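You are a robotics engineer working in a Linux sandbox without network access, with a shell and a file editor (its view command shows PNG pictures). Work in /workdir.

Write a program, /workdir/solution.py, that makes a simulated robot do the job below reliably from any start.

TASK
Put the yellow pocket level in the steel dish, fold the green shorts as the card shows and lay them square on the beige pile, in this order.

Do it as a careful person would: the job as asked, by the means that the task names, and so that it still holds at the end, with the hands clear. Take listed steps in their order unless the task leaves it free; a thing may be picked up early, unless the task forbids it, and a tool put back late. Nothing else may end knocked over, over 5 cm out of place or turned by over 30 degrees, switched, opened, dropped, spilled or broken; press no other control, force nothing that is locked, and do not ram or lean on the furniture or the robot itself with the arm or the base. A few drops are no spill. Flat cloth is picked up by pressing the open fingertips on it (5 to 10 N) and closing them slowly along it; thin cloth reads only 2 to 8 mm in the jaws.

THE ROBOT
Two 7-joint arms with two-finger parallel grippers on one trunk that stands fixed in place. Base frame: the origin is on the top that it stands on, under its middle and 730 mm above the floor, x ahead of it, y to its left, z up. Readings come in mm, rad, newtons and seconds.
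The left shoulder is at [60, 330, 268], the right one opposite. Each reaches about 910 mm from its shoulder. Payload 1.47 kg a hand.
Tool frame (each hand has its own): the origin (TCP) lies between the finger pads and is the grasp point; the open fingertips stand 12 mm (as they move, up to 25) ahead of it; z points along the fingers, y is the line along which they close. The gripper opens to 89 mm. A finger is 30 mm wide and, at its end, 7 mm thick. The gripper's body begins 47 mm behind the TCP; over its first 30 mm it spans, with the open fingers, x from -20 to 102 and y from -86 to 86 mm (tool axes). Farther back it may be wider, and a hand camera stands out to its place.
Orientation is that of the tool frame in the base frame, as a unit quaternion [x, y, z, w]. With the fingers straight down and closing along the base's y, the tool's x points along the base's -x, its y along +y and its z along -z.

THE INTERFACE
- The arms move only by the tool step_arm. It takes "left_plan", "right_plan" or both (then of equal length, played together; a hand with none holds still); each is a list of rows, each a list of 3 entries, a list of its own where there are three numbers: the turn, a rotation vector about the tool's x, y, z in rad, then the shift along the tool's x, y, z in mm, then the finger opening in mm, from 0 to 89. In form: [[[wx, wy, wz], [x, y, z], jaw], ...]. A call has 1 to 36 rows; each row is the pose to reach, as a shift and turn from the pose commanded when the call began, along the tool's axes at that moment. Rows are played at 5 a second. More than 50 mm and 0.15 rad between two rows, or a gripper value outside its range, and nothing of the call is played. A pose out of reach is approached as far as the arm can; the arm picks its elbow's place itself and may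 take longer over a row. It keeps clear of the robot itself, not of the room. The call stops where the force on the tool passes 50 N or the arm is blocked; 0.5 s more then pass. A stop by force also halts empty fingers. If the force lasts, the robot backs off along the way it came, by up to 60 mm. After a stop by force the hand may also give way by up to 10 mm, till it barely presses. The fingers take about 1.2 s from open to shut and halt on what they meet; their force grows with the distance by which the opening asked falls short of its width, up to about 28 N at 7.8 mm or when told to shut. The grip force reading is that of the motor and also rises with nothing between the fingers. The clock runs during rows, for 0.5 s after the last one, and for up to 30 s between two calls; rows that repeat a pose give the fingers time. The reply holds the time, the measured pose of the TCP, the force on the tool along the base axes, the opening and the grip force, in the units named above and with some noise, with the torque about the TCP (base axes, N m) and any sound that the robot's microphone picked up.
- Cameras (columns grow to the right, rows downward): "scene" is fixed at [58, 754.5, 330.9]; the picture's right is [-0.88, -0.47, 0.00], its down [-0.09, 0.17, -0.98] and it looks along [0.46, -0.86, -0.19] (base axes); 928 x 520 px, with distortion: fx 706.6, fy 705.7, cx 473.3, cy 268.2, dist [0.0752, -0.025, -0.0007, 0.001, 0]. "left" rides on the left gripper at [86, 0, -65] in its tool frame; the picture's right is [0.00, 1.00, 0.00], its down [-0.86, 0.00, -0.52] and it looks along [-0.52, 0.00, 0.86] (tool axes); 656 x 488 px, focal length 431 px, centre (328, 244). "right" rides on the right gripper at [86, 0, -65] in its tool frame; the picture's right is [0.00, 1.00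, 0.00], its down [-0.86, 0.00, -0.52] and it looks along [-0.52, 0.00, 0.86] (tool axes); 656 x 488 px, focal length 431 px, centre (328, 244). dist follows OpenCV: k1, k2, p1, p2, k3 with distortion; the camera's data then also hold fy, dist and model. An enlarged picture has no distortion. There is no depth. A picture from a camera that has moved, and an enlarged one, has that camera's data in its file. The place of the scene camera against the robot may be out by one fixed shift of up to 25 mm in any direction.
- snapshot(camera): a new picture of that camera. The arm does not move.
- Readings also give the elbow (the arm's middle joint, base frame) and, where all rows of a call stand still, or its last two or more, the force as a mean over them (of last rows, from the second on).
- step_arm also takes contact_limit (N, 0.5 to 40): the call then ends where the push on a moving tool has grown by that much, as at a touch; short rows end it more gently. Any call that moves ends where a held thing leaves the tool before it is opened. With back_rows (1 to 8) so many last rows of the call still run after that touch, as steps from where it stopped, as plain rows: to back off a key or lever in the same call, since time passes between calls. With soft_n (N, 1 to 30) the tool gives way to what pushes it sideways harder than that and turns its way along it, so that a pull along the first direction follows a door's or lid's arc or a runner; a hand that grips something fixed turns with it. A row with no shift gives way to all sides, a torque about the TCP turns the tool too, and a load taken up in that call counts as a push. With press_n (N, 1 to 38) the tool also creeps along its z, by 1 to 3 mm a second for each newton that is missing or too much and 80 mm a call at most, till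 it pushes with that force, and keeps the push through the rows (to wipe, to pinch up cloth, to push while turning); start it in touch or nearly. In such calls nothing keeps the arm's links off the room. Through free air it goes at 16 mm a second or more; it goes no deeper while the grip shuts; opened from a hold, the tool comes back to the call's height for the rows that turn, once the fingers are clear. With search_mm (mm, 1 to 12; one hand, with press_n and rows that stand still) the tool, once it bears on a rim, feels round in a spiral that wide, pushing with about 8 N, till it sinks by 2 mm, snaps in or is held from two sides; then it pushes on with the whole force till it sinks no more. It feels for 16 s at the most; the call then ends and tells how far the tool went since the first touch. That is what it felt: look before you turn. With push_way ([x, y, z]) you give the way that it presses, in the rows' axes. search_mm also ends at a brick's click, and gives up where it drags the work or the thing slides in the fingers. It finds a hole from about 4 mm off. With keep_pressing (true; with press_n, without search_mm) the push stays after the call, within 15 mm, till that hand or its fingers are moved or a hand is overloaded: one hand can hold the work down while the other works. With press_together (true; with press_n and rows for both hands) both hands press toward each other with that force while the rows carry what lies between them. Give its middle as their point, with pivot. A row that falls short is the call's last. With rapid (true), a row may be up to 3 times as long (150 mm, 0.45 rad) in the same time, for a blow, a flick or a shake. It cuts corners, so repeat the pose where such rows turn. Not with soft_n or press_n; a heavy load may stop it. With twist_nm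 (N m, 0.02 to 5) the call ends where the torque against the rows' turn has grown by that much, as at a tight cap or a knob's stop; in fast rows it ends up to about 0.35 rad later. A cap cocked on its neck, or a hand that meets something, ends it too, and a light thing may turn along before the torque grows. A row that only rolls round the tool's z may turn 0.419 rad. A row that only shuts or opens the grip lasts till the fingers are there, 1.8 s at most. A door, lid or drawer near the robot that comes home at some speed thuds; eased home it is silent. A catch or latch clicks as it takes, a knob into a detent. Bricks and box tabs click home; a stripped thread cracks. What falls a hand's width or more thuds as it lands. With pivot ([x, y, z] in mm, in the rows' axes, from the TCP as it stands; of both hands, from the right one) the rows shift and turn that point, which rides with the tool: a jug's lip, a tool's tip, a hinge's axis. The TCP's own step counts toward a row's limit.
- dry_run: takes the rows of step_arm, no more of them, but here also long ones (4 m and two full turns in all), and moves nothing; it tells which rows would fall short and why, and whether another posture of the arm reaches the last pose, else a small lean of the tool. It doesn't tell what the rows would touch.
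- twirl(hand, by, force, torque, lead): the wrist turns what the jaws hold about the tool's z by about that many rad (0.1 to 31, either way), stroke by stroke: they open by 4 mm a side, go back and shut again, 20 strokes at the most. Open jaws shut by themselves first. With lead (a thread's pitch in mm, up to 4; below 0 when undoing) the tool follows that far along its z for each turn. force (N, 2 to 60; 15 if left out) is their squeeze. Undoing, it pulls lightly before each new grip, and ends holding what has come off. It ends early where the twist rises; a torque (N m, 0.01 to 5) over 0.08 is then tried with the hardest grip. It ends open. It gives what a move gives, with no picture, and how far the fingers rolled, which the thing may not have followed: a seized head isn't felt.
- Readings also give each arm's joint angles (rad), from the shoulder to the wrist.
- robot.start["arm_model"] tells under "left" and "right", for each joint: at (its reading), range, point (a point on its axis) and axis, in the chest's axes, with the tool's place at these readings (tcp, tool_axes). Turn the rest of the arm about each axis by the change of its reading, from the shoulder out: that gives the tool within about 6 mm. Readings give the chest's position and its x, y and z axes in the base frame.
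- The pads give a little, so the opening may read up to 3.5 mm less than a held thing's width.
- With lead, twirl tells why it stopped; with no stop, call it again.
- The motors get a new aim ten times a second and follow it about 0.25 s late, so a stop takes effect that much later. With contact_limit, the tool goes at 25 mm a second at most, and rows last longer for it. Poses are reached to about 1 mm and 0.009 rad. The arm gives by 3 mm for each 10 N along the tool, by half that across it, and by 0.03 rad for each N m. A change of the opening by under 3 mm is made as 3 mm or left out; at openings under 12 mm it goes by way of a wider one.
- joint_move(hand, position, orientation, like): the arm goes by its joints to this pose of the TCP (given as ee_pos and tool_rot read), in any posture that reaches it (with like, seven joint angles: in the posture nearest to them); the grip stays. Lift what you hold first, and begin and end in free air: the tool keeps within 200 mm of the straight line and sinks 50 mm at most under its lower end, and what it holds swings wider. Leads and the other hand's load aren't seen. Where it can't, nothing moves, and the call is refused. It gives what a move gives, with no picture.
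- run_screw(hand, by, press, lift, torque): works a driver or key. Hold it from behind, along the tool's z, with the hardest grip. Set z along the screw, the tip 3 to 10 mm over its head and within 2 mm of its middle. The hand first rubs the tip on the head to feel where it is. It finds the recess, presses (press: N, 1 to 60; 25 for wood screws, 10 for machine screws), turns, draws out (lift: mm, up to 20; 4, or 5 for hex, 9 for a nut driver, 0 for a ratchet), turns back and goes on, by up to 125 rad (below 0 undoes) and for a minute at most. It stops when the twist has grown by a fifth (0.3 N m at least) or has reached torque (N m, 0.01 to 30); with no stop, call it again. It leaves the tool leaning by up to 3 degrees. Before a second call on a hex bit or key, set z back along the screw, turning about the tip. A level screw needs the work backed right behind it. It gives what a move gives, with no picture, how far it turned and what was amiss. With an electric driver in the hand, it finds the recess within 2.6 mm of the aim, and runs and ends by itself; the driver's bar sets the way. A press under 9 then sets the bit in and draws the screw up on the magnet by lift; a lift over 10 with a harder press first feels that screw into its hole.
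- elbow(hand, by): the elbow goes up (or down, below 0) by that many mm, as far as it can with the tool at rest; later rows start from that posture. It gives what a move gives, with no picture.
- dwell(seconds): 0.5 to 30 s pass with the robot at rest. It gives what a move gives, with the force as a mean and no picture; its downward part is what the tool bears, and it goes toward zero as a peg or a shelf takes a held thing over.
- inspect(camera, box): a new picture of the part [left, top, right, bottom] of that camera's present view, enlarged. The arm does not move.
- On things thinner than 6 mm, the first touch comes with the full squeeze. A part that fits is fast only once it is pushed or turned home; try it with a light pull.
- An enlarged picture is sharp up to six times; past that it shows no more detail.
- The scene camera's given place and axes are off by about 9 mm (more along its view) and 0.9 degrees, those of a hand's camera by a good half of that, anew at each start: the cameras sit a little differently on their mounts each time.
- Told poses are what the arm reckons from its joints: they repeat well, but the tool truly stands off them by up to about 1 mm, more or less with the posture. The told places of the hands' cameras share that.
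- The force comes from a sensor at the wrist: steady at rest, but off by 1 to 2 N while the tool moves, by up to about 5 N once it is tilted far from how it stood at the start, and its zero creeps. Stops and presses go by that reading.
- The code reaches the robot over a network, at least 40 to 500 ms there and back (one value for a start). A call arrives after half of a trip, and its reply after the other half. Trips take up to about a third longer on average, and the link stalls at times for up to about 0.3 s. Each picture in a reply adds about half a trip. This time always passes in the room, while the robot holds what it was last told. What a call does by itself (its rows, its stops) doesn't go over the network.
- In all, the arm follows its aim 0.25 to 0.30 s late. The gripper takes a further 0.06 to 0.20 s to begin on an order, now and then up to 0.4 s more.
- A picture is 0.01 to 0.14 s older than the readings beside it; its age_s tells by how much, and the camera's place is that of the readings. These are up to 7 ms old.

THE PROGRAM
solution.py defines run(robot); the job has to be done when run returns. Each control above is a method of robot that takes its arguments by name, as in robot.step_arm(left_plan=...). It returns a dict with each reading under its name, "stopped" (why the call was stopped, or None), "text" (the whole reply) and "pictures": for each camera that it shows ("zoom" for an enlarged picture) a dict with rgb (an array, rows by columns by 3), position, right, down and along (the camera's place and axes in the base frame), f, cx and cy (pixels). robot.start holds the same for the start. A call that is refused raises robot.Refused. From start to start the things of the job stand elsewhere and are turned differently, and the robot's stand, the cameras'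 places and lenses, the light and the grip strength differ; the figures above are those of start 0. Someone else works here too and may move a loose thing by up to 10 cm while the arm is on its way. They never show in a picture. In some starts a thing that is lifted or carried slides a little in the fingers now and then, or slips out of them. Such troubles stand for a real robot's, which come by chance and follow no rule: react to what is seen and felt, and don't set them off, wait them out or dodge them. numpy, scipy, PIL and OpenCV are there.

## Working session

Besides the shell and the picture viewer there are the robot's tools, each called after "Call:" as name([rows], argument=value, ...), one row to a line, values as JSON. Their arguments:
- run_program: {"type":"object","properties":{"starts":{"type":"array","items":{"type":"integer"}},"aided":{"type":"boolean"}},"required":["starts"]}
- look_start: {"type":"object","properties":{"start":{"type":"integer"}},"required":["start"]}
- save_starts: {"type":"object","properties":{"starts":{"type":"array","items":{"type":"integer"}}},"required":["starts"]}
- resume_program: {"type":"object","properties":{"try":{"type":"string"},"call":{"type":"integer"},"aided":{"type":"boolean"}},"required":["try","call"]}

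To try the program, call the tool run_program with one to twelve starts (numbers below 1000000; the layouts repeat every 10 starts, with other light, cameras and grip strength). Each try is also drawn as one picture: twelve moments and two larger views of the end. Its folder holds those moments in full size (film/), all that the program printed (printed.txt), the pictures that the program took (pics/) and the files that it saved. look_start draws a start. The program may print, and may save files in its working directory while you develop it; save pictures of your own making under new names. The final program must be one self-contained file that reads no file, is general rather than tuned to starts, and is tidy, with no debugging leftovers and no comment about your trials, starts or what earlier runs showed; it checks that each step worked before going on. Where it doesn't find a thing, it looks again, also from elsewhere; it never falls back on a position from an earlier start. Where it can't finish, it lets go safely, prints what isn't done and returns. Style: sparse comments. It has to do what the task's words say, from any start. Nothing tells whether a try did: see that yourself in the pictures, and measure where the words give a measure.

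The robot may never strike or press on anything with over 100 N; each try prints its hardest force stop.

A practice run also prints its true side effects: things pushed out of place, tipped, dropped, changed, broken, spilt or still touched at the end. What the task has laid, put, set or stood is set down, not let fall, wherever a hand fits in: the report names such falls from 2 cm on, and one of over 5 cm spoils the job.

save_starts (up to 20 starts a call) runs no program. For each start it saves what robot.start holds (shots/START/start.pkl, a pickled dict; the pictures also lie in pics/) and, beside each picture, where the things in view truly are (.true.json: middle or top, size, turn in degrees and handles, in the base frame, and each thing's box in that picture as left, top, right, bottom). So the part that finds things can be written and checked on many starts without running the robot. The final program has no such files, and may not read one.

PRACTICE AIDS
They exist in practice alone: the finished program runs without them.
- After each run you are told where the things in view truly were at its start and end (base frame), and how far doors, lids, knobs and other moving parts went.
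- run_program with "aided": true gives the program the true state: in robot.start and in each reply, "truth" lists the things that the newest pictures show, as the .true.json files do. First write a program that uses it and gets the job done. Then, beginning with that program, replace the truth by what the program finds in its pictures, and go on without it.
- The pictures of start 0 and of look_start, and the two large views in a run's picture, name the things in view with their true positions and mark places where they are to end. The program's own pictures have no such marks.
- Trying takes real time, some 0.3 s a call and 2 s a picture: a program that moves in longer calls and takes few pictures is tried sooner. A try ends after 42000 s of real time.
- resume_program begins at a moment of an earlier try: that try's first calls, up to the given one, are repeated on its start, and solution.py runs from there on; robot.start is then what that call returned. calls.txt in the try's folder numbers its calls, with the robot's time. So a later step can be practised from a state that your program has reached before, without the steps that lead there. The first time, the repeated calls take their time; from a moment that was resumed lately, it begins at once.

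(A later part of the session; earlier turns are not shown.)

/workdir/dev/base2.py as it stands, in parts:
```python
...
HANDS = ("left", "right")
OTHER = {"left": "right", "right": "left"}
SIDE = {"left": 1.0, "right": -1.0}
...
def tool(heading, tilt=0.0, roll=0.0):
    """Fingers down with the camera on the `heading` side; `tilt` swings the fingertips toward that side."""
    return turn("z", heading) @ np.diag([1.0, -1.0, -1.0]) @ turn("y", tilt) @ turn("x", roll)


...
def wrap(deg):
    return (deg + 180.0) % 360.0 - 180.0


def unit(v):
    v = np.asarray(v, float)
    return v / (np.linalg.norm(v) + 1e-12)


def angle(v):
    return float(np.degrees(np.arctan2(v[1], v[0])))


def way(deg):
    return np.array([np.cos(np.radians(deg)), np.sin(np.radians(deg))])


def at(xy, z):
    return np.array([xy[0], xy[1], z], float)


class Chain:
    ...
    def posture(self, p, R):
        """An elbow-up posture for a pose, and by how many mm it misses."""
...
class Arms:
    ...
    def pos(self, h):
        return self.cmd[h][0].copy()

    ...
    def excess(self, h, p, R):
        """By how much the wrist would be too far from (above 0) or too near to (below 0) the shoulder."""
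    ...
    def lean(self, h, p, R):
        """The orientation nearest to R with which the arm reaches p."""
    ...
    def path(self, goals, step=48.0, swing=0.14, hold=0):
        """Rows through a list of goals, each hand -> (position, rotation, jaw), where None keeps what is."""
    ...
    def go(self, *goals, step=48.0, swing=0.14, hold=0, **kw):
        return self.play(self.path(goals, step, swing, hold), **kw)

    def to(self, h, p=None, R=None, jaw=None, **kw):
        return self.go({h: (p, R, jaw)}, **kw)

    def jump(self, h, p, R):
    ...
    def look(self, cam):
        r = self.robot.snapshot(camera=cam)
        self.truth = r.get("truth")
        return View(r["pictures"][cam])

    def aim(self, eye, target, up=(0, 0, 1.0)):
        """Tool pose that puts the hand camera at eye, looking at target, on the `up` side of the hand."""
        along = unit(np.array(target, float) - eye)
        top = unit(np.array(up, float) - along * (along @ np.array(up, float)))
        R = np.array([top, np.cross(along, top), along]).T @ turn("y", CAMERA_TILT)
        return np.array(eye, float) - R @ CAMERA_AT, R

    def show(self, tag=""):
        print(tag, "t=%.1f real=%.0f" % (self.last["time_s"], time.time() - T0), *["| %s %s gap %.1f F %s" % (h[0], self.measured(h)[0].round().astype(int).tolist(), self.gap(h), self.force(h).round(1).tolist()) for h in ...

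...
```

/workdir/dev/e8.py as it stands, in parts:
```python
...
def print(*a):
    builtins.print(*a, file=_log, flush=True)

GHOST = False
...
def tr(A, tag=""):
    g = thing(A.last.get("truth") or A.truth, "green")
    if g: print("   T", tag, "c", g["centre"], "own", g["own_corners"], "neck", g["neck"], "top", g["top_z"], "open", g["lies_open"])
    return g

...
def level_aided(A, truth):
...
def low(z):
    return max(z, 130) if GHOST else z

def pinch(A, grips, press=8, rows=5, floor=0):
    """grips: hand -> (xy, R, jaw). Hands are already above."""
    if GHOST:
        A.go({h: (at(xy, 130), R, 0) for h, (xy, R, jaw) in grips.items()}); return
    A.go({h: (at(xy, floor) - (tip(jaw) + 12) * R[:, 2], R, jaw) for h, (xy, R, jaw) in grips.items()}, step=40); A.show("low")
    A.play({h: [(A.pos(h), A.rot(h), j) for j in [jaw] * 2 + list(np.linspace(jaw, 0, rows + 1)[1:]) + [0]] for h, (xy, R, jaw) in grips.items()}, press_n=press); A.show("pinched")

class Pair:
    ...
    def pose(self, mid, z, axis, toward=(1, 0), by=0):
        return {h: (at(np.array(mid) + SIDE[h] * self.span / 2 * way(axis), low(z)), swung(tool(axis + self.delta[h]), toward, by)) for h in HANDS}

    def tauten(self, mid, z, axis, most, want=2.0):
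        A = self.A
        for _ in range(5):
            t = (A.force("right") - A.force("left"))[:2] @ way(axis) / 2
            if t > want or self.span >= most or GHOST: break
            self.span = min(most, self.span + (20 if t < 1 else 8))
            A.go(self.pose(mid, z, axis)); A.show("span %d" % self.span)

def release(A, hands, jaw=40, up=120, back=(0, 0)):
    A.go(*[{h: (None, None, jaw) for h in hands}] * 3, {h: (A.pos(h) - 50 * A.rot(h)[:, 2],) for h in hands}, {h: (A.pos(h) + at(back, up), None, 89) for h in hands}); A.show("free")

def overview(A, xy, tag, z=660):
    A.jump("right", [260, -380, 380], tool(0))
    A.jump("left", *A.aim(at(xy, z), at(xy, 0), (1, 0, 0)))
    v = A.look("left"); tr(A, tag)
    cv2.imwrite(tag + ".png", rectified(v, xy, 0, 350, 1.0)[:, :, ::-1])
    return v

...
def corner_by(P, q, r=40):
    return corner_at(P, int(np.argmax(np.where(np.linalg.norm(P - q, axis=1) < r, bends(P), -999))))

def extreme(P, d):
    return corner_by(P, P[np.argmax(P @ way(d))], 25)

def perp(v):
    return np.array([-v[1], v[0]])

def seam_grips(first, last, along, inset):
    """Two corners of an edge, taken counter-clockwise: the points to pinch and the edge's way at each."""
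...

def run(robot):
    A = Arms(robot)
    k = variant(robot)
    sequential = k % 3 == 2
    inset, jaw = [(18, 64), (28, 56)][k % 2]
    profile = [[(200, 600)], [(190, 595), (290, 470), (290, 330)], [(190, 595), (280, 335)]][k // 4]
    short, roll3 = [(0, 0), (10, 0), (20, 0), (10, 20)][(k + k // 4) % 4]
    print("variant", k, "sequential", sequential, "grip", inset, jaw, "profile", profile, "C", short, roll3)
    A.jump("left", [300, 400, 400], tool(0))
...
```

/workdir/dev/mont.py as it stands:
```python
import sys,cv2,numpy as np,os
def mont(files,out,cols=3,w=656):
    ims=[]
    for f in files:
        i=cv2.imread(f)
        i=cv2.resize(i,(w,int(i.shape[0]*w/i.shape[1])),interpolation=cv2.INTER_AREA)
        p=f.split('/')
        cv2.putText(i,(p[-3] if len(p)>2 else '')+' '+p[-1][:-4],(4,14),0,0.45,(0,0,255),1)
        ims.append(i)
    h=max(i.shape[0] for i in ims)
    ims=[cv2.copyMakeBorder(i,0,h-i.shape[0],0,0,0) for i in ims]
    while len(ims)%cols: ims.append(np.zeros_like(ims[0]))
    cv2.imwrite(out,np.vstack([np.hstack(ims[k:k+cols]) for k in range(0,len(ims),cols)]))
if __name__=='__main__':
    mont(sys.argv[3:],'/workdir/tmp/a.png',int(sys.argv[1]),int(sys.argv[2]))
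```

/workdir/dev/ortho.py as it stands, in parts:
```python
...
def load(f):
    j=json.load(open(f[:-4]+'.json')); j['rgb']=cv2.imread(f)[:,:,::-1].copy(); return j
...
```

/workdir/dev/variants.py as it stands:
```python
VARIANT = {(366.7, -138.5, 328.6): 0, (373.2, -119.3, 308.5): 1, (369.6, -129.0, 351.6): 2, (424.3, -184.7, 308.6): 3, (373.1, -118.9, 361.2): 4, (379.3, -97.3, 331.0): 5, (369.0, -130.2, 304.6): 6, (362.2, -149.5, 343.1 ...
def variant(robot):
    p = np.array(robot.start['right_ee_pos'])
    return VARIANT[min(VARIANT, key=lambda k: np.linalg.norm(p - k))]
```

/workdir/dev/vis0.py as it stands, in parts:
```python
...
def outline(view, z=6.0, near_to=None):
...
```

View /workdir/tmp/a.png

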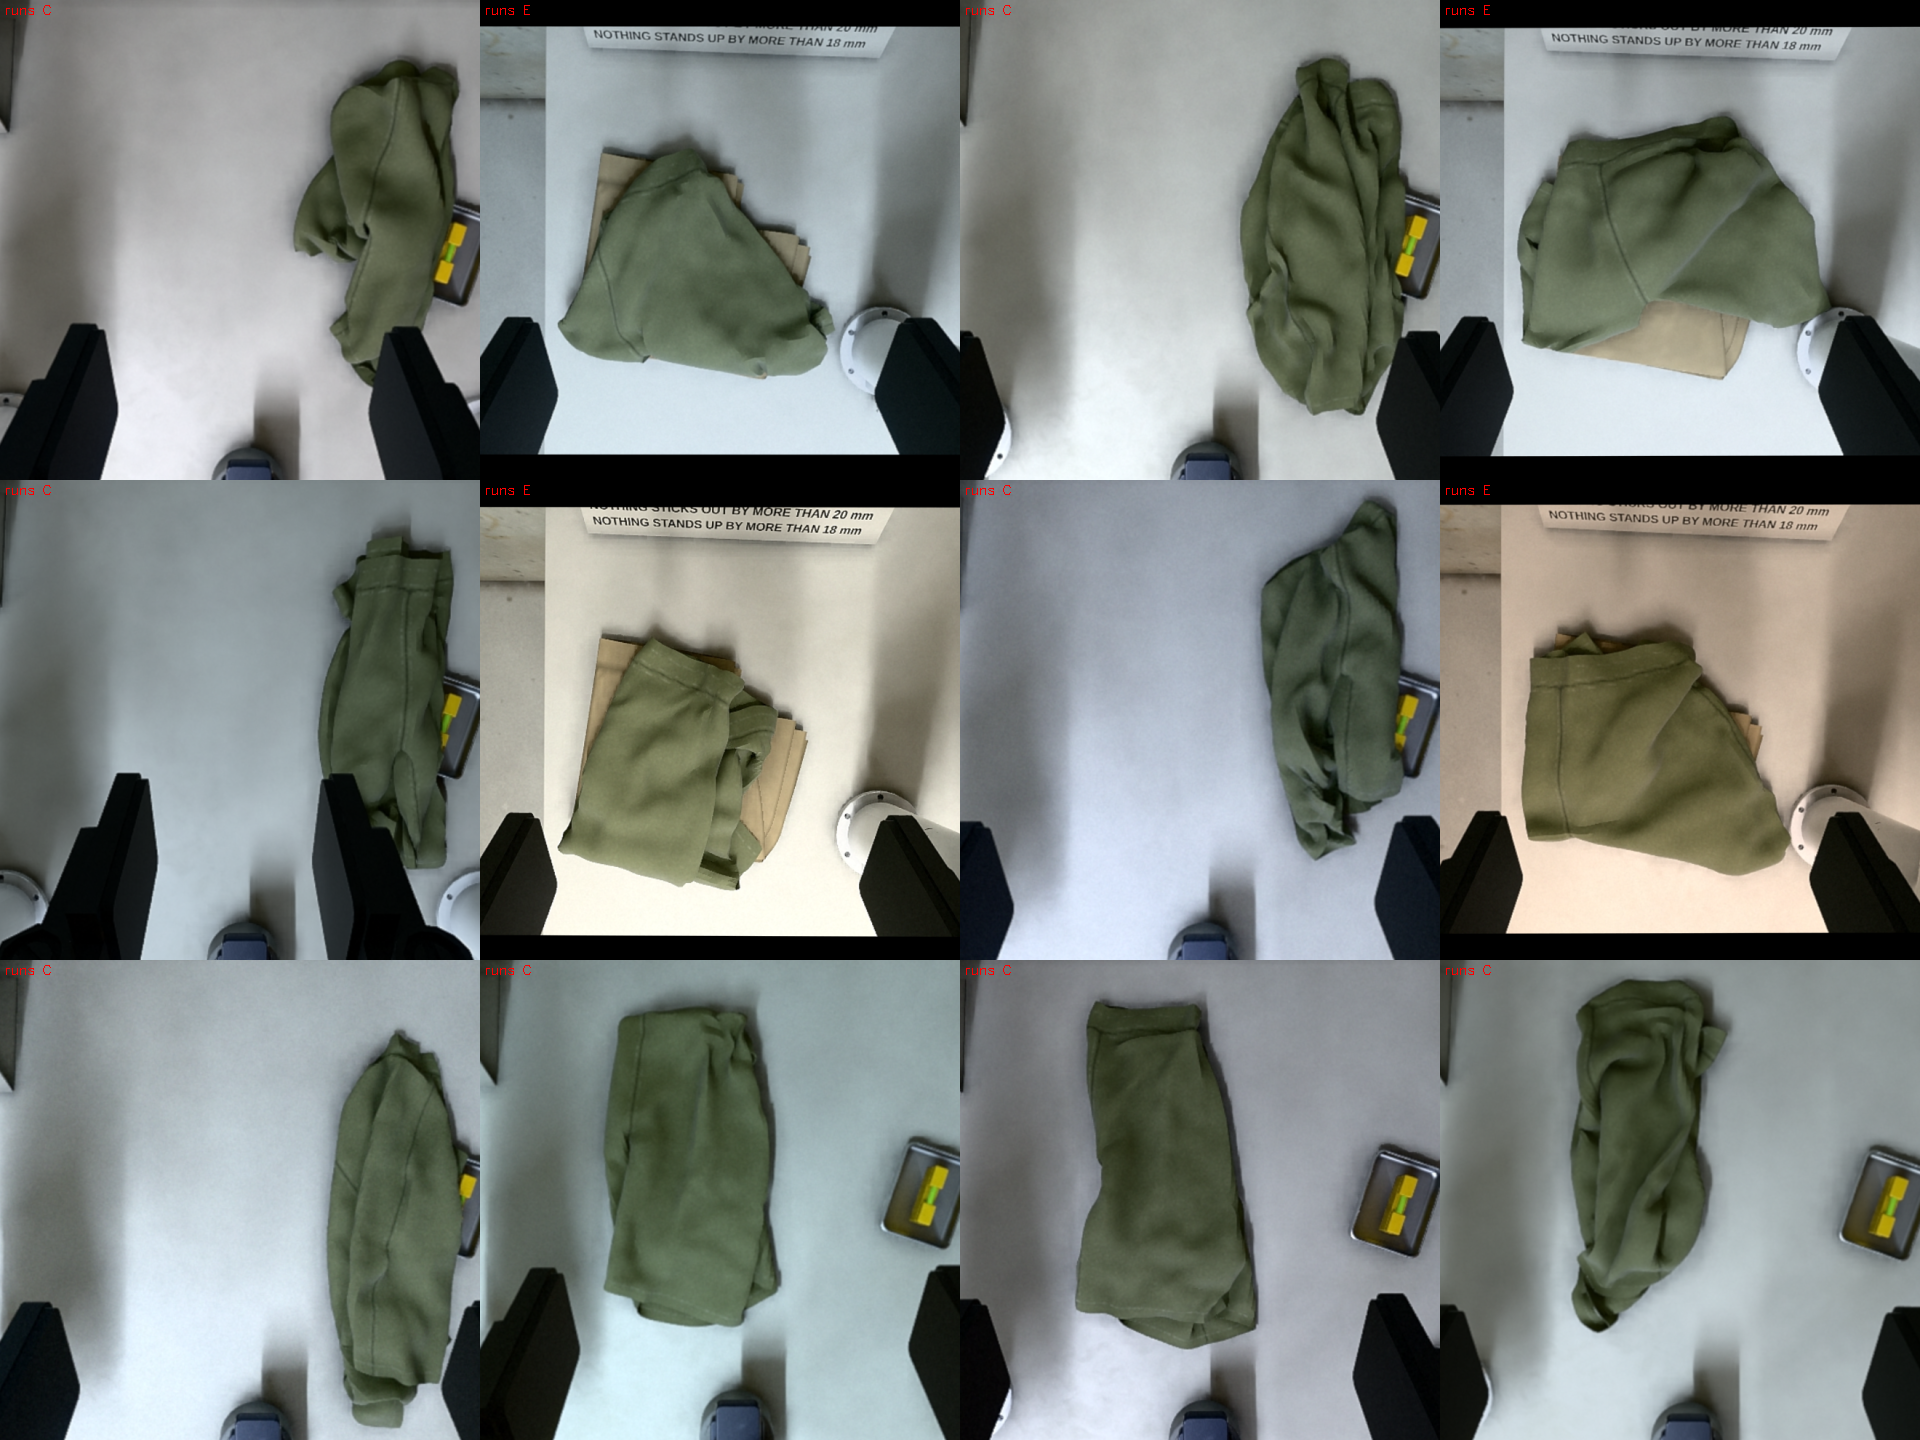

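```bash
cd /workdir; python3 dev/mont.py 3 620 $(for s in 6 16 36 46 76 86; do echo runs/015_start$s/D.png; done); grep -h variant runs/015_start{6,16,36,46,76,86}/log.txt; grep -h "pinched" runs/015_start*/log.txt | awk '{print $2,$3}' | head -20
```

```text
variant 0 sequential False grip 18 64 profile [(200, 600)] C 0 0
variant 1 sequential False grip 28 56 profile [(200, 600)] C 10 0
variant 3 sequential False grip 28 56 profile [(200, 600)] C 10 20
variant 4 sequential False grip 18 64 profile [(190, 595), (290, 470), (290, 330)] C 10 0
variant 7 sequential False grip 28 56 profile [(190, 595), (290, 470), (290, 330)] C 0 0
variant 8 sequential True grip 18 64 profile [(190, 595), (280, 335)] C 20 0
t=39.2 real=889
t=78.1 real=2220
t=119.4 real=3192
t=147.1 real=3587
t=32.6 real=795
t=41.7 real=1516
t=69.7 real=2399
t=103.4 real=3198
t=34.5 real=835
t=68.7 real=2107
t=101.4 real=2790
t=33.9 real=719
t=43.4 real=1513
t=86.7 real=3171
t=123.7 real=3948
t=40.9 real=956
t=69.9 real=2079
t=103.1 real=2845
t=34.7 real=912
t=65.8 real=2098
```

View /workdir/tmp/a.png

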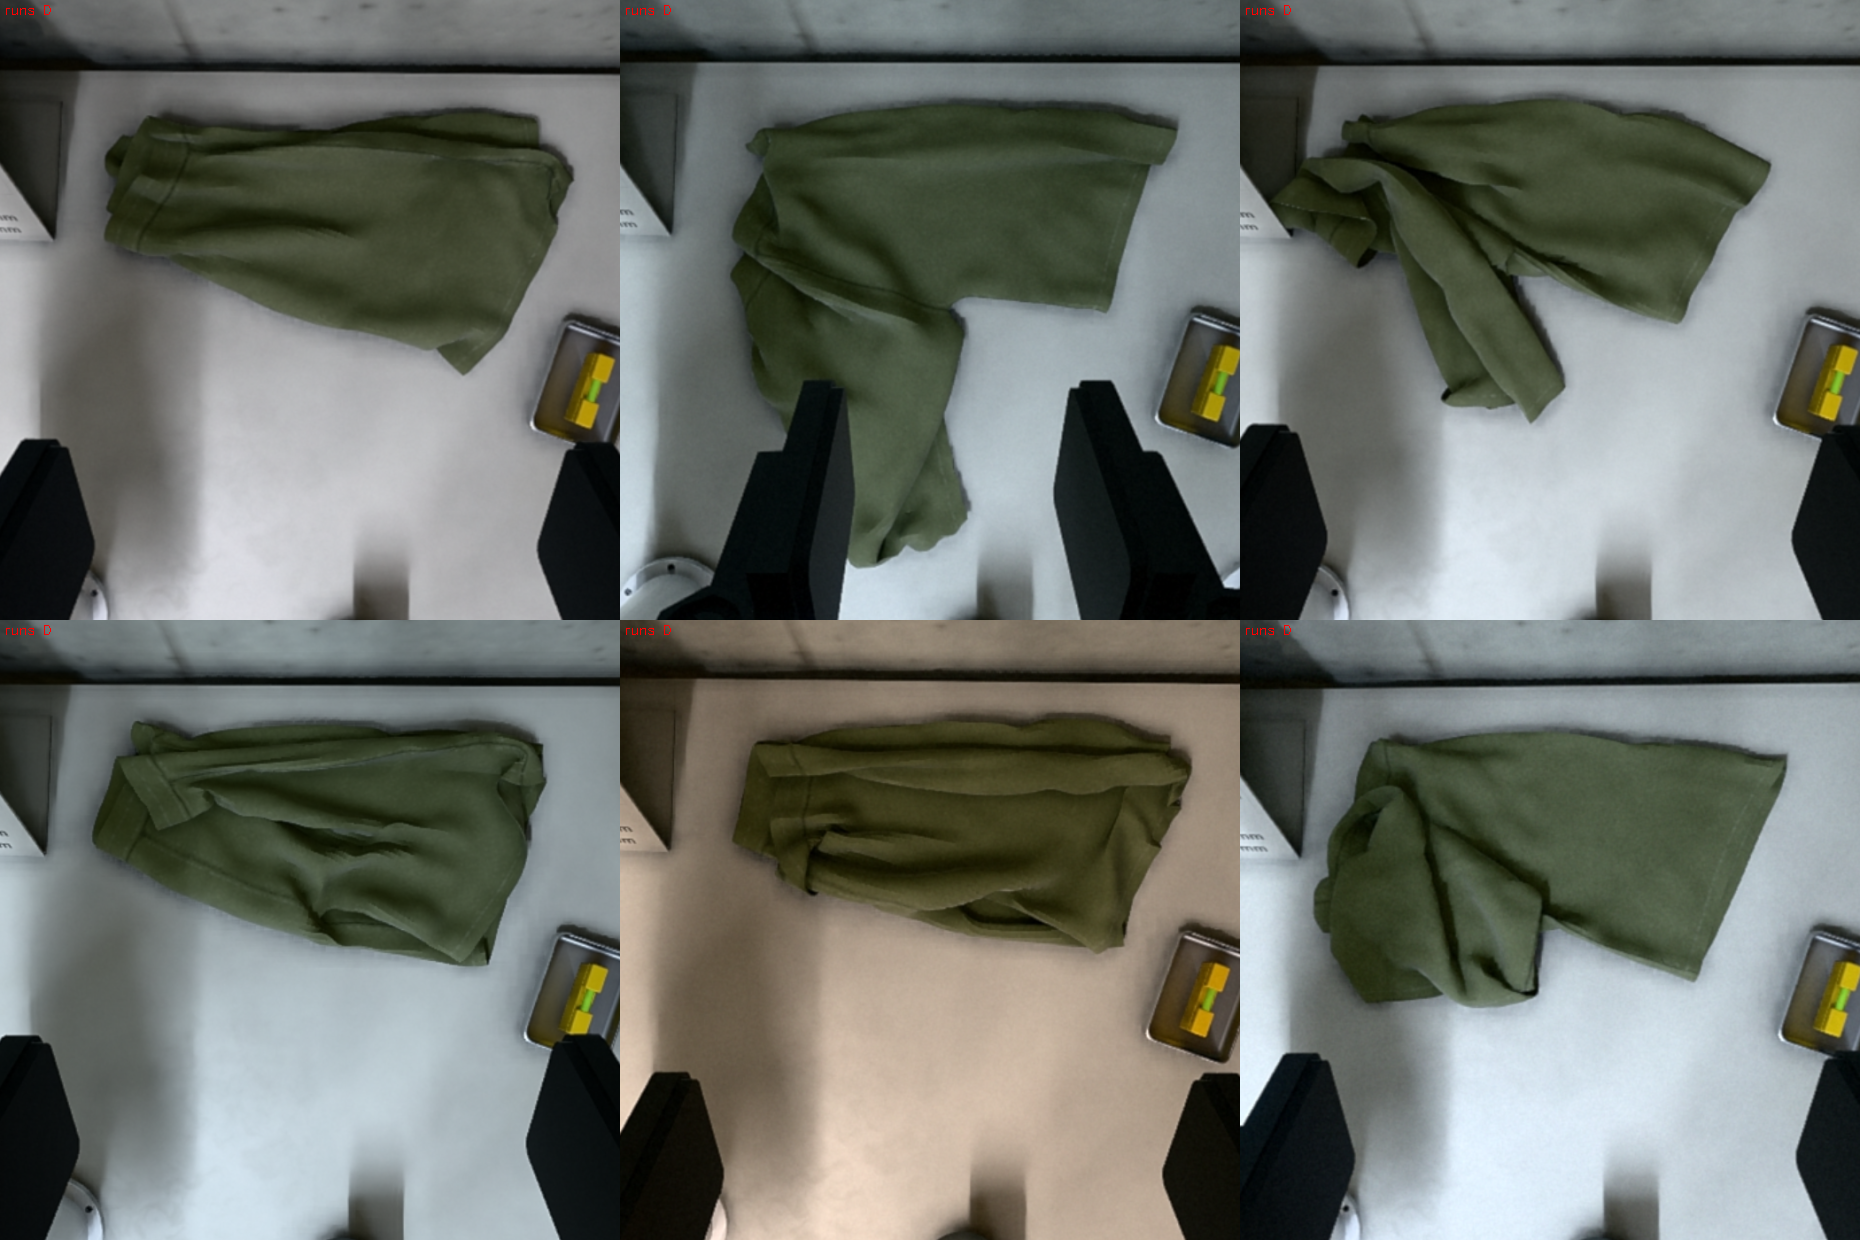

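```bash
cd /workdir; python3 - <<'E'
s=open('dev/e8.py').read()
head=s[:s.index('def run(robot):')]
head=head.replace('''def overview(A, xy, tag, z=660):
    A.jump("right", [260, -380, 380], tool(0))
    A.jump("left", *A.aim(at(xy, z), at(xy, 0), (1, 0, 0)))
    v = A.look("left"); tr(A, tag)''','''def park(A, h):
    A.jump(h, [280, SIDE[h] * 380, 400], tool(0))

def overview(A, xy, tag, z=660, h="left", alone=False):
    if not alone: park(A, OTHER[h])
    A.jump(h, *A.aim(at(xy, z), at(xy, 0), (1, 0, 0)))
    v = A.look(h); tr(A, tag)''')
open('dev/lib9.py','w').write(head)
E
cat > dev/e9.py <<'E'

def tip_grip(corner, style):
    T, e1, e2 = corner
    m = unit(e1 + e2) if e1 @ e2 > -0.95 else perp(e1)
    if style == 2:
        return T + 22 * e1 + 20 * perp(e1), angle(e1), 56
    depth, jaw = {0: (28, 60), 1: (26, 42), 3: (45, 50)}[style]
    return T + depth * m, angle(m), jaw

def take_tip(A, h, corner, style):
    p, hd, jaw = tip_grip(corner, style)
    A.jump(h, at(p, 170), tool(hd))
    v = A.look(h)
    if not GHOST:
        c2 = corner_by(outline(v, 5), corner[0], 25)
        print("   tip", h, corner[0], "->", c2[0], "angle", np.degrees(np.arccos(c2[1] @ c2[2])))
        p, hd, jaw = tip_grip(c2, style)
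    pinch(A, {h: (p, tool(hd), jaw)})

def trail(A, h, style, top, tag):
    """h holds the shorts; it lets them hang and lays their lowest end down for the other hand."""
    s, o = SIDE[h], OTHER[h]
    A.go({h: ([320, s * 30, top], tool(-s * 90))}, hold=2); A.show("single"); A.look("scene"); tr(A)
    A.go({h: ([330, s * 410, top - 340], tool(-s * 90))}, step=40); A.show("trailed")
    v = overview(A, [330, -s * 30], tag, 420, o, True)
    c = extreme(outline(v, 5), -s * 90)
    if GHOST: c = np.array([330, s * 90.]), way(s * 90 - 35), way(s * 90 + 35)
    take_tip(A, o, c, style)

def seam_pair(A, grips, press=8, rows=5):
    A.go({h: (None, None, g[2]) for h, g in grips.items()})
    pinch(A, grips, press, rows)

def run(robot):
    A = Arms(robot)
    k = variant(robot)
    how, style = k % 3, k // 3
    keep = k % 2 == 1
    stretch = k // 2 % 2 == 0
    inset, jaw2 = [(25, 64), (35, 76), (45, 86)][(k + k // 3) % 3]
    djaw = [80, 60][k // 6]
    print("variant", k, "how", how, "style", style, "keep", keep, "stretch", stretch, "double", inset, jaw2, "djaw", djaw)
    A.jump("left", [300, 400, 400], tool(0))
    if not GHOST: level_aided(A, robot.start["truth"])
    v = overview(A, [310, 150], "A", 520); g = tr(A)
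    P = outline(v, 6)
    c = np.array(g["centre"][:2])
    W1, H2 = corner_by(P, c + [156, -50], 25), corner_by(P, c + [-47, 132], 25)
    park(A, "left")
    if how != 1:
        take_tip(A, "right", W1, 2)
    if how == 0:
        A.go({"right": (at(A.pos("right"), low(100)),)}, {"right": ([420, -60, 250], tool(120))})
        A.jump("left", at(H2[0] - [0, 20], 200), tool(-90))
        take_tip(A, "left", H2 if GHOST else corner_by(outline(A.look("left"), 5), H2[0], 50), style)
        S = Pair(A, {"right": 0, "left": 180}, 530)
        A.go({h: (at(A.pos(h), max(A.pos(h)[2], low(110))),) for h in HANDS}, S.pose([330, 20], 480, 100), hold=1); A.show("hung 1")
        A.go(S.pose([230, -50], 465, 90), S.pose([230, -50], 440, 90),
             {"right": ([450, -60, 220], tool(135)), "left": ([270, 370, 220], tool(-75))},
             {"right": ([570, 110, low(35)], tool(170)), "left": ([290, 400, low(75)], tool(-60))}); A.show("laid 1")
        release(A, ["right"])
        P = outline(overview(A, [330, 0], "B", 560, "right", True), 6)
        take_tip(A, "right", (np.array([230., -150]), way(0), way(90)) if GHOST else extreme(P, -125), style)
    else:
        if how == 1:
            take_tip(A, "left", H2, style)
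            A.to("left", at(A.pos("left"), 300))
        else:
            A.to("right", at(A.pos("right"), 300))
            trail(A, "right", style, 650, "B0")
            A.go({"left": (at(A.pos("left"), low(150)),)}, {"left": ([320, 150, 650], tool(-90)), "right": ([320, -200, 450],)}); A.show("both")
            A.to("right", jaw=60)
            A.to("right", [300, -330, 520], jaw=89)
            park(A, "right")
        trail(A, "left", style, 720, "B")

    S = Pair(A, {"right": 0, "left": 180}, 460)
    A.go({"right": (at(A.pos("right"), low(130)),)}, S.pose([290, 20], 530, 90), hold=1); A.show("hung 2")
    if stretch: S.tauten([290, 20], 530, 90, 560, 2.5)
    A.look("scene"); A.look("right"); tr(A)
    S.span = 440
    way_down = [S.pose([185, 20], 525, 90), S.pose([200, 20], 440, 90)]
    S.span, mid = (500, 40) if keep else (440, 15)
    end = S.pose([585, mid], 33, 90)
    if keep: end["left"] = end["left"][0], tool(-100, -20)
    else: end["left"] = end["left"][0], tool(-120)
    end["right"] = end["right"][0], tool(120)
    A.go(*way_down, end, step=40); A.show("laid 2")
    ends = {h: A.pos(h)[:2] for h in HANDS}
    release(A, ["right"] if keep else HANDS, back=(-30, 0))
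    if not keep: park(A, "left")
    P = outline(overview(A, [380, 20], "C", 640, "right", True), 6); g = tr(A)
    own = np.array(g["own_corners"])[:, :2]
    H1, H2 = corner_by(P, ends["right"] + [15, -15], 40), corner_by(P, ends["left"] + [15, 15], 40)
    W1, W2 = sorted([corner_by(P, own[i], 45) for i in (2, 3)], key=lambda c: c[0][1])
    if GHOST: H1, H2, W1, W2 = (ends["right"] + [15, -15], way(90), way(170)), (ends["left"] + [15, 15], way(190), way(-90)), (np.array([165., -150]), way(-15), way(90)), (np.array([165., 190]), way(-90), way(15))
    print("corners H1", H1[0], "H2", H2[0], "W1", W1[0], "W2", W2[0])
    if np.linalg.norm(W1[0] - W2[0]) < 150 or max(W1[0][0], W2[0][0]) > 330: return
    (ph, ah), (pw, aw) = seam_grips(H2, W2, 22, 20)
    grips = {"right": (pw, tool(aw + 180), 56)}
    if not keep: grips["left"] = ph, tool(np.clip(wrap(ah - 180), 12, 40) + 180), 56
    for h in grips: A.jump(h, at(grips[h][0], 170), grips[h][1]); A.look(h)
    pinch(A, grips)
    (pw, aw), (ph, ah) = seam_grips(W1, H1, 22, 20)
    e = unit(H1[0] - W1[0])
    start = {h: A.pos(h)[:2] for h in HANDS}
    end = {"left": ph, "right": pw}
    hd = {"left": angle(e) + 180, "right": angle(e)}
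    half = {"left": 255, "right": 145}
    def arc(t):
        return {h: (at(end[h] + (start[h] - end[h]) * (1 + np.cos(np.radians(t))) / 2, low(36 + (half[h] - 25) * np.sin(np.radians(t)))), tool(hd[h])) for h in HANDS}
    A.go(arc(25), arc(55), arc(90), step=40); A.show("apex"); A.look("scene")
    A.go(arc(125), arc(155), arc(180), step=40); A.show("laid 3")
    release(A, HANDS)
    P = outline(overview(A, [380, -20], "D", 600), 8)

    (pw, aw), (ph, ah) = seam_grips(W1, H1, 26, inset)
    grips = {"left": (ph, tool(angle(e) + 180), jaw2), "right": (pw, tool(aw), jaw2)}
    for h in ("right", "left"): A.jump(h, at(grips[h][0], 170), grips[h][1]); A.look(h)
    pinch(A, grips, 9, 6)
    S = Pair(A, {"right": 0, "left": 180}); S.span = min(S.span, 390)
    A.go({h: (at(A.pos(h), low(110)),) for h in HANDS}, S.pose([380, -40], 340, 30), S.pose([380, 20], 340, 70), S.pose([400, 100], 340, 110), hold=1); A.show("hung 3")
    S.tauten([400, 100], 340, 110, 440)
    A.look("scene"); A.look("right"); tr(A)
    end = np.array([315, -5])
    A.go(S.pose(end + 290 * way(60), 330, 150), S.pose(end + 275 * way(60), 290, 150), S.pose(end, 36, 150), step=40); A.show("laid 4")
    ends = {h: A.pos(h)[:2] for h in HANDS}
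    release(A, HANDS)
    P = outline(overview(A, [370, 80], "E", 600), 8)

    if GHOST: P = np.array([[117, 90], [515, -135], [630, -10], [305, 278]]); P = np.vstack([np.linspace(P[i - 1], P[i], 200) for i in range(4)])
    theta = -45
    for _ in range(3):
        a, b = way(theta), way(theta + 90)
        u, w = P @ a, P @ b
        m = (u > u.max() - 250) & (u < u.max() - 30) & (w > w.max() - 60)
        theta += np.degrees(np.arctan(np.polyfit(u[m], w[m], 1)[0]))
    a, b = way(theta), way(theta + 90)
    u, w = P @ a, P @ b
    line = np.percentile(u, 94) - 268
    band = w[np.abs(u - line) < 12]
    pl, pr = line * a + (band.max() - 26) * b, line * a + (band.min() + 30) * b
    print("D grips", pl, pr, "theta", theta, "length", np.ptp(u), "width", np.ptp(w), np.ptp(band))
    if np.ptp(band) < 235 or np.ptp(band) > 320 or abs(theta + 45) > 25: return
    grips = {"left": (pl, tool(theta + 90), djaw), "right": (pr, tool(theta + 90), djaw)}
    for h in ("left", "right"): A.jump(h, at(grips[h][0], 170), grips[h][1])
    pinch(A, grips, press=9, rows=6)
    D = Pair(A, {"right": 0, "left": 0})
    A.go({h: (A.pos(h) + [0, 0, 60],) for h in HANDS}, D.pose([370, 150], 310, 70), D.pose([440, 250], 310, 92), hold=1); A.show("hung 5")
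    D.tauten([440, 250], 310, 92, D.span + 20)
    A.look("scene"); A.look("right"); tr(A)
    end = np.array([212, 235 + D.span / 2])
    A.go(D.pose(end + [250, -20], 310, 92), D.pose(end + [240, -20], 270, 92), D.pose(end + [25, 0], 75, 92), D.pose(end, 55, 92), step=40); A.show("laid 5")
    A.to("right", at(A.pos("right"), low(42)))
    release(A, ["right"], back=(40, -40))
    overview(A, [330, 270], "F", 560, "right", True)
    park(A, "right")
    psi = -8
    goal = np.array([78, 756]) + 12 * way(psi) - 26 * way(psi + 90)
    A.go({"left": (at(A.pos("left") + [-5, 30, 0], low(80)),)}, {"left": ([175, 620, low(85)], tool(psi + 90))}, {"left": (at(goal, low(85)),)}, {"left": (at(goal, low(70)),)}, step=30); A.show("on pile")
    release(A, ["left"])
    overview(A, [200, 590], "G", 520, "left", True)
E
cat > dev/mk.sh <<'E'
#!/bin/bash
# usage: mk.sh ghost(0/1) files...
g=$1; shift
cd /workdir/dev
cat "$@" > ../solution.py
if [ $g = 1 ]; then sed -i 's/^GHOST = False/GHOST = True/' ../solution.py; fi
python3 -c "import ast;ast.parse(open('/workdir/solution.py').read())" && echo ok
E
chmod +x dev/mk.sh; dev/mk.sh 1 base2.py model.py variants.py vis0.py lib9.py e9.py
python3 - <<'E'
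import pickle,sys
sys.path.insert(0,'/workdir/dev')
exec(open('/workdir/dev/base2.py').read()); exec(open('/workdir/dev/model.py').read())
import glob
st=pickle.load(open(glob.glob('/workdir/shots/*/start.pkl')[0],'rb'))
class R: start=st
A=Arms(R)
for p in ([320,30,720],[320,30,650],[300,100,720],[185,240,525],[185,240,440]):
    p=np.array(p,float); Rr=A.lean('left',p,tool(-90)); print(p,np.degrees(np.arccos(-Rr[2,2])),A.excess('left',p,Rr),A.chain['left'].posture(p,Rr))
E
```

```text
ok
[320.  30. 720.] 37.109374999999886 0.0 (array([ 0.9, -0.1,  0. ,  0.9, -0. ,  1.8, -0.7]), 4.106785749767526e-06)
[320.  30. 650.] 21.093749999999954 0.0 (array([ 0.9, -0. ,  0. ,  0.9, -0. ,  2. , -0.7]), 4.924411051988347e-06)
[300. 100. 720.] 33.2031249999999 0.0 (array([ 0.8, -0.2,  0. ,  0.9, -0. ,  1.9, -0.8]), 4.194574551619415e-06)
[185. 240. 525.] 0.0 0.0 (array([ 0.6, -0.8,  0. ,  1.7, -0. ,  2.2, -0.9]), 1.7593393483178561e-06)
[185. 240. 440.] 0.0 0.0 (array([ 0.6, -0.9,  0. ,  2.1,  0. ,  2. , -0.9]), 2.694798939618062e-06)
```

Call:
run_program(starts=[6,16,26], aided=true)

```text
start 6: the program ran to its end; ended at 116 s after 54 calls; force stops 0; side effects: none; picture: runs/016_start6/film.png
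truly, at the start (base frame, mm): yellow pocket level middle [276.0, -66.0, 16.0], turned -144.0 degrees; steel dish top [323.0, -267.0, 4.0], turned -109.0 degrees; green work shorts middle [302.0, 158.0, 27.0], its own corners (two of the hem, then the upper outer ends) [[271.0, 183.0, 1.0], [240.0, 81.0, 1.0], [432.0, 109.0, 2.0], [342.0, 224.0, 1.0]], the middle of its top edge [396.0, 256.0, 1.0], 24% lying open; steel dish middle [323.0, -267.0, 10.0], turned -109.0 degrees
truly, at the end (base frame, mm): yellow pocket level middle [276.0, -66.0, 16.0], turned -144.0 degrees; steel dish top [323.0, -267.0, 4.0], turned -109.0 degrees; green work shorts middle [302.0, 158.0, 27.0], its own corners (two of the hem, then the upper outer ends) [[271.0, 183.0, 1.0], [240.0, 81.0, 1.0], [432.0, 109.0, 2.0], [342.0, 224.0, 1.0]], the middle of its top edge [396.0, 256.0, 1.0], 24% lying open; steel dish middle [323.0, -267.0, 10.0], turned -109.0 degrees

start 16: the program ran to its end; ended at 108 s after 47 calls; force stops 0; side effects: none; picture: runs/016_start16/film.png
truly, at the start (base frame, mm): yellow pocket level middle [276.0, -66.0, 16.0], turned -144.0 degrees; steel dish top [323.0, -267.0, 4.0], turned -109.0 degrees; green work shorts middle [302.0, 158.0, 27.0], its own corners (two of the hem, then the upper outer ends) [[271.0, 183.0, 1.0], [240.0, 81.0, 1.0], [432.0, 109.0, 2.0], [342.0, 224.0, 1.0]], the middle of its top edge [396.0, 256.0, 1.0], 24% lying open; steel dish middle [323.0, -267.0, 10.0], turned -109.0 degrees; folding card middle [570.0, 542.0, 130.0], turned -92.0 degrees
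truly, at the end (base frame, mm): yellow pocket level middle [276.0, -66.0, 16.0], turned -144.0 degrees; steel dish top [323.0, -267.0, 4.0], turned -109.0 degrees; green work shorts middle [302.0, 158.0, 27.0], its own corners (two of the hem, then the upper outer ends) [[271.0, 183.0, 1.0], [240.0, 81.0, 1.0], [432.0, 109.0, 2.0], [342.0, 224.0, 1.0]], the middle of its top edge [396.0, 256.0, 1.0], 24% lying open; steel dish middle [323.0, -267.0, 10.0], turned -109.0 degrees

start 26: the program ran to its end; ended at 132 s after 62 calls; force stops 0; side effects: none; picture: runs/016_start26/film.png
truly, at the start (base frame, mm): yellow pocket level middle [276.0, -66.0, 16.0], turned -144.0 degrees; steel dish top [323.0, -267.0, 4.0], turned -109.0 degrees; green work shorts middle [302.0, 158.0, 27.0], its own corners (two of the hem, then the upper outer ends) [[271.0, 183.0, 1.0], [240.0, 81.0, 1.0], [432.0, 109.0, 2.0], [342.0, 224.0, 1.0]], the middle of its top edge [396.0, 256.0, 1.0], 24% lying open; steel dish middle [323.0, -267.0, 10.0], turned -109.0 degrees; folding card middle [570.0, 542.0, 130.0], turned -92.0 degrees
truly, at the end (base frame, mm): yellow pocket level middle [276.0, -66.0, 16.0], turned -144.0 degrees; steel dish top [323.0, -267.0, 4.0], turned -109.0 degrees; green work shorts middle [302.0, 158.0, 27.0], its own corners (two of the hem, then the upper outer ends) [[271.0, 183.0, 1.0], [240.0, 81.0, 1.0], [432.0, 109.0, 2.0], [342.0, 224.0, 1.0]], the middle of its top edge [396.0, 256.0, 1.0], 24% lying open; steel dish middle [323.0, -267.0, 10.0], turned -109.0 degrees
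```

```bash
cd /workdir; grep -v "^   T" runs/016_start26/log.txt | cut -c1-220; for s in 6 16; do echo; grep -n "refused\|!!\|miss\|stopped" runs/016_start$s/log.txt | cut -c1-200; done
```

```text
variant 2 how 2 style 0 keep False stretch False double 45 86 djaw 80
single t=22.0 real=72 | l [280, 380, 400] gap 88.8 F [0.1, 0.4, 0.1] | r [320, -30, 649] gap 0.0 F [0.3, -0.2, -0.2]
trailed t=25.8 real=85 | l [280, 380, 400] gap 88.8 F [0.4, 0.3, -0.3] | r [328, -409, 308] gap 0.0 F [0.0, 0.1, 0.3]
both t=37.6 real=131 | l [323, 150, 649] gap 0.0 F [0.4, 0.1, 0.3] | r [319, -199, 449] gap 0.0 F [0.0, -0.1, 0.0]
single t=45.5 real=160 | l [323, 32, 720] gap 0.0 F [0.4, -0.1, 0.2] | r [280, -380, 400] gap 88.8 F [-0.1, -0.1, 0.4]
trailed t=49.9 real=177 | l [332, 411, 379] gap 0.0 F [0.5, 0.0, 0.2] | r [280, -380, 400] gap 88.8 F [0.1, -0.1, 0.3]
hung 2 t=61.6 real=223 | l [293, 251, 530] gap 0.0 F [0.4, 0.3, -0.3] | r [289, -211, 530] gap 0.0 F [0.1, 0.0, 0.3]
laid 2 t=67.5 real=245 | l [585, 235, 130] gap 0.0 F [0.5, 0.4, -0.2] | r [584, -206, 130] gap 0.0 F [-0.1, -0.2, 0.4]
free t=71.0 real=255 | l [556, 236, 248] gap 88.8 F [0.5, 0.2, -0.1] | r [554, -206, 249] gap 88.8 F [0.1, -0.1, 0.1]
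corners H1 [ 600. -220.] H2 [600. 250.] W1 [ 165. -150.] W2 [165. 190.]
apex t=89.3 real=321 | l [581, 15, 266] gap 0.0 F [0.2, 0.2, -0.2] | r [191, 20, 156] gap 0.0 F [0.2, -0.1, 0.4]
laid 3 t=92.0 real=332 | l [581, -197, 131] gap 0.0 F [0.5, 0.5, 0.4] | r [190, -137, 131] gap 0.0 F [0.4, 0.1, 0.4]
free t=95.1 real=343 | l [581, -196, 251] gap 86.8 F [0.7, 0.2, -0.3] | r [190, -136, 251] gap 82.3 F [0.3, 0.0, 0.0]
hung 3 t=117.2 real=422 | l [336, 281, 339] gap 0.0 F [0.2, 0.3, 0.2] | r [466, -81, 339] gap 0.0 F [0.2, 0.0, 0.4]
laid 4 t=122.8 real=448 | l [149, 92, 129] gap 0.0 F [0.2, 0.2, 0.1] | r [482, -102, 129] gap 0.0 F [0.3, 0.1, 0.5]
free t=126.5 real=462 | l [149, 92, 249] gap 88.8 F [0.5, 0.4, -0.2] | r [482, -102, 250] gap 88.8 F [0.3, -0.1, 0.3]
D grips [411.6 148.8] [297.   19.4] theta -41.54588091651376 length 450.26391748560775 width 265.3891569196336 228.8916668945979
```

```bash
cd /workdir; sed -i 's/np.ptp(band) < 235/np.ptp(band) < 222/' dev/e9.py; dev/mk.sh 0 base2.py model.py variants.py vis0.py lib9.py e9.py; grep -n "^GHOST" solution.py
```

```text
ok
302:GHOST = False
```

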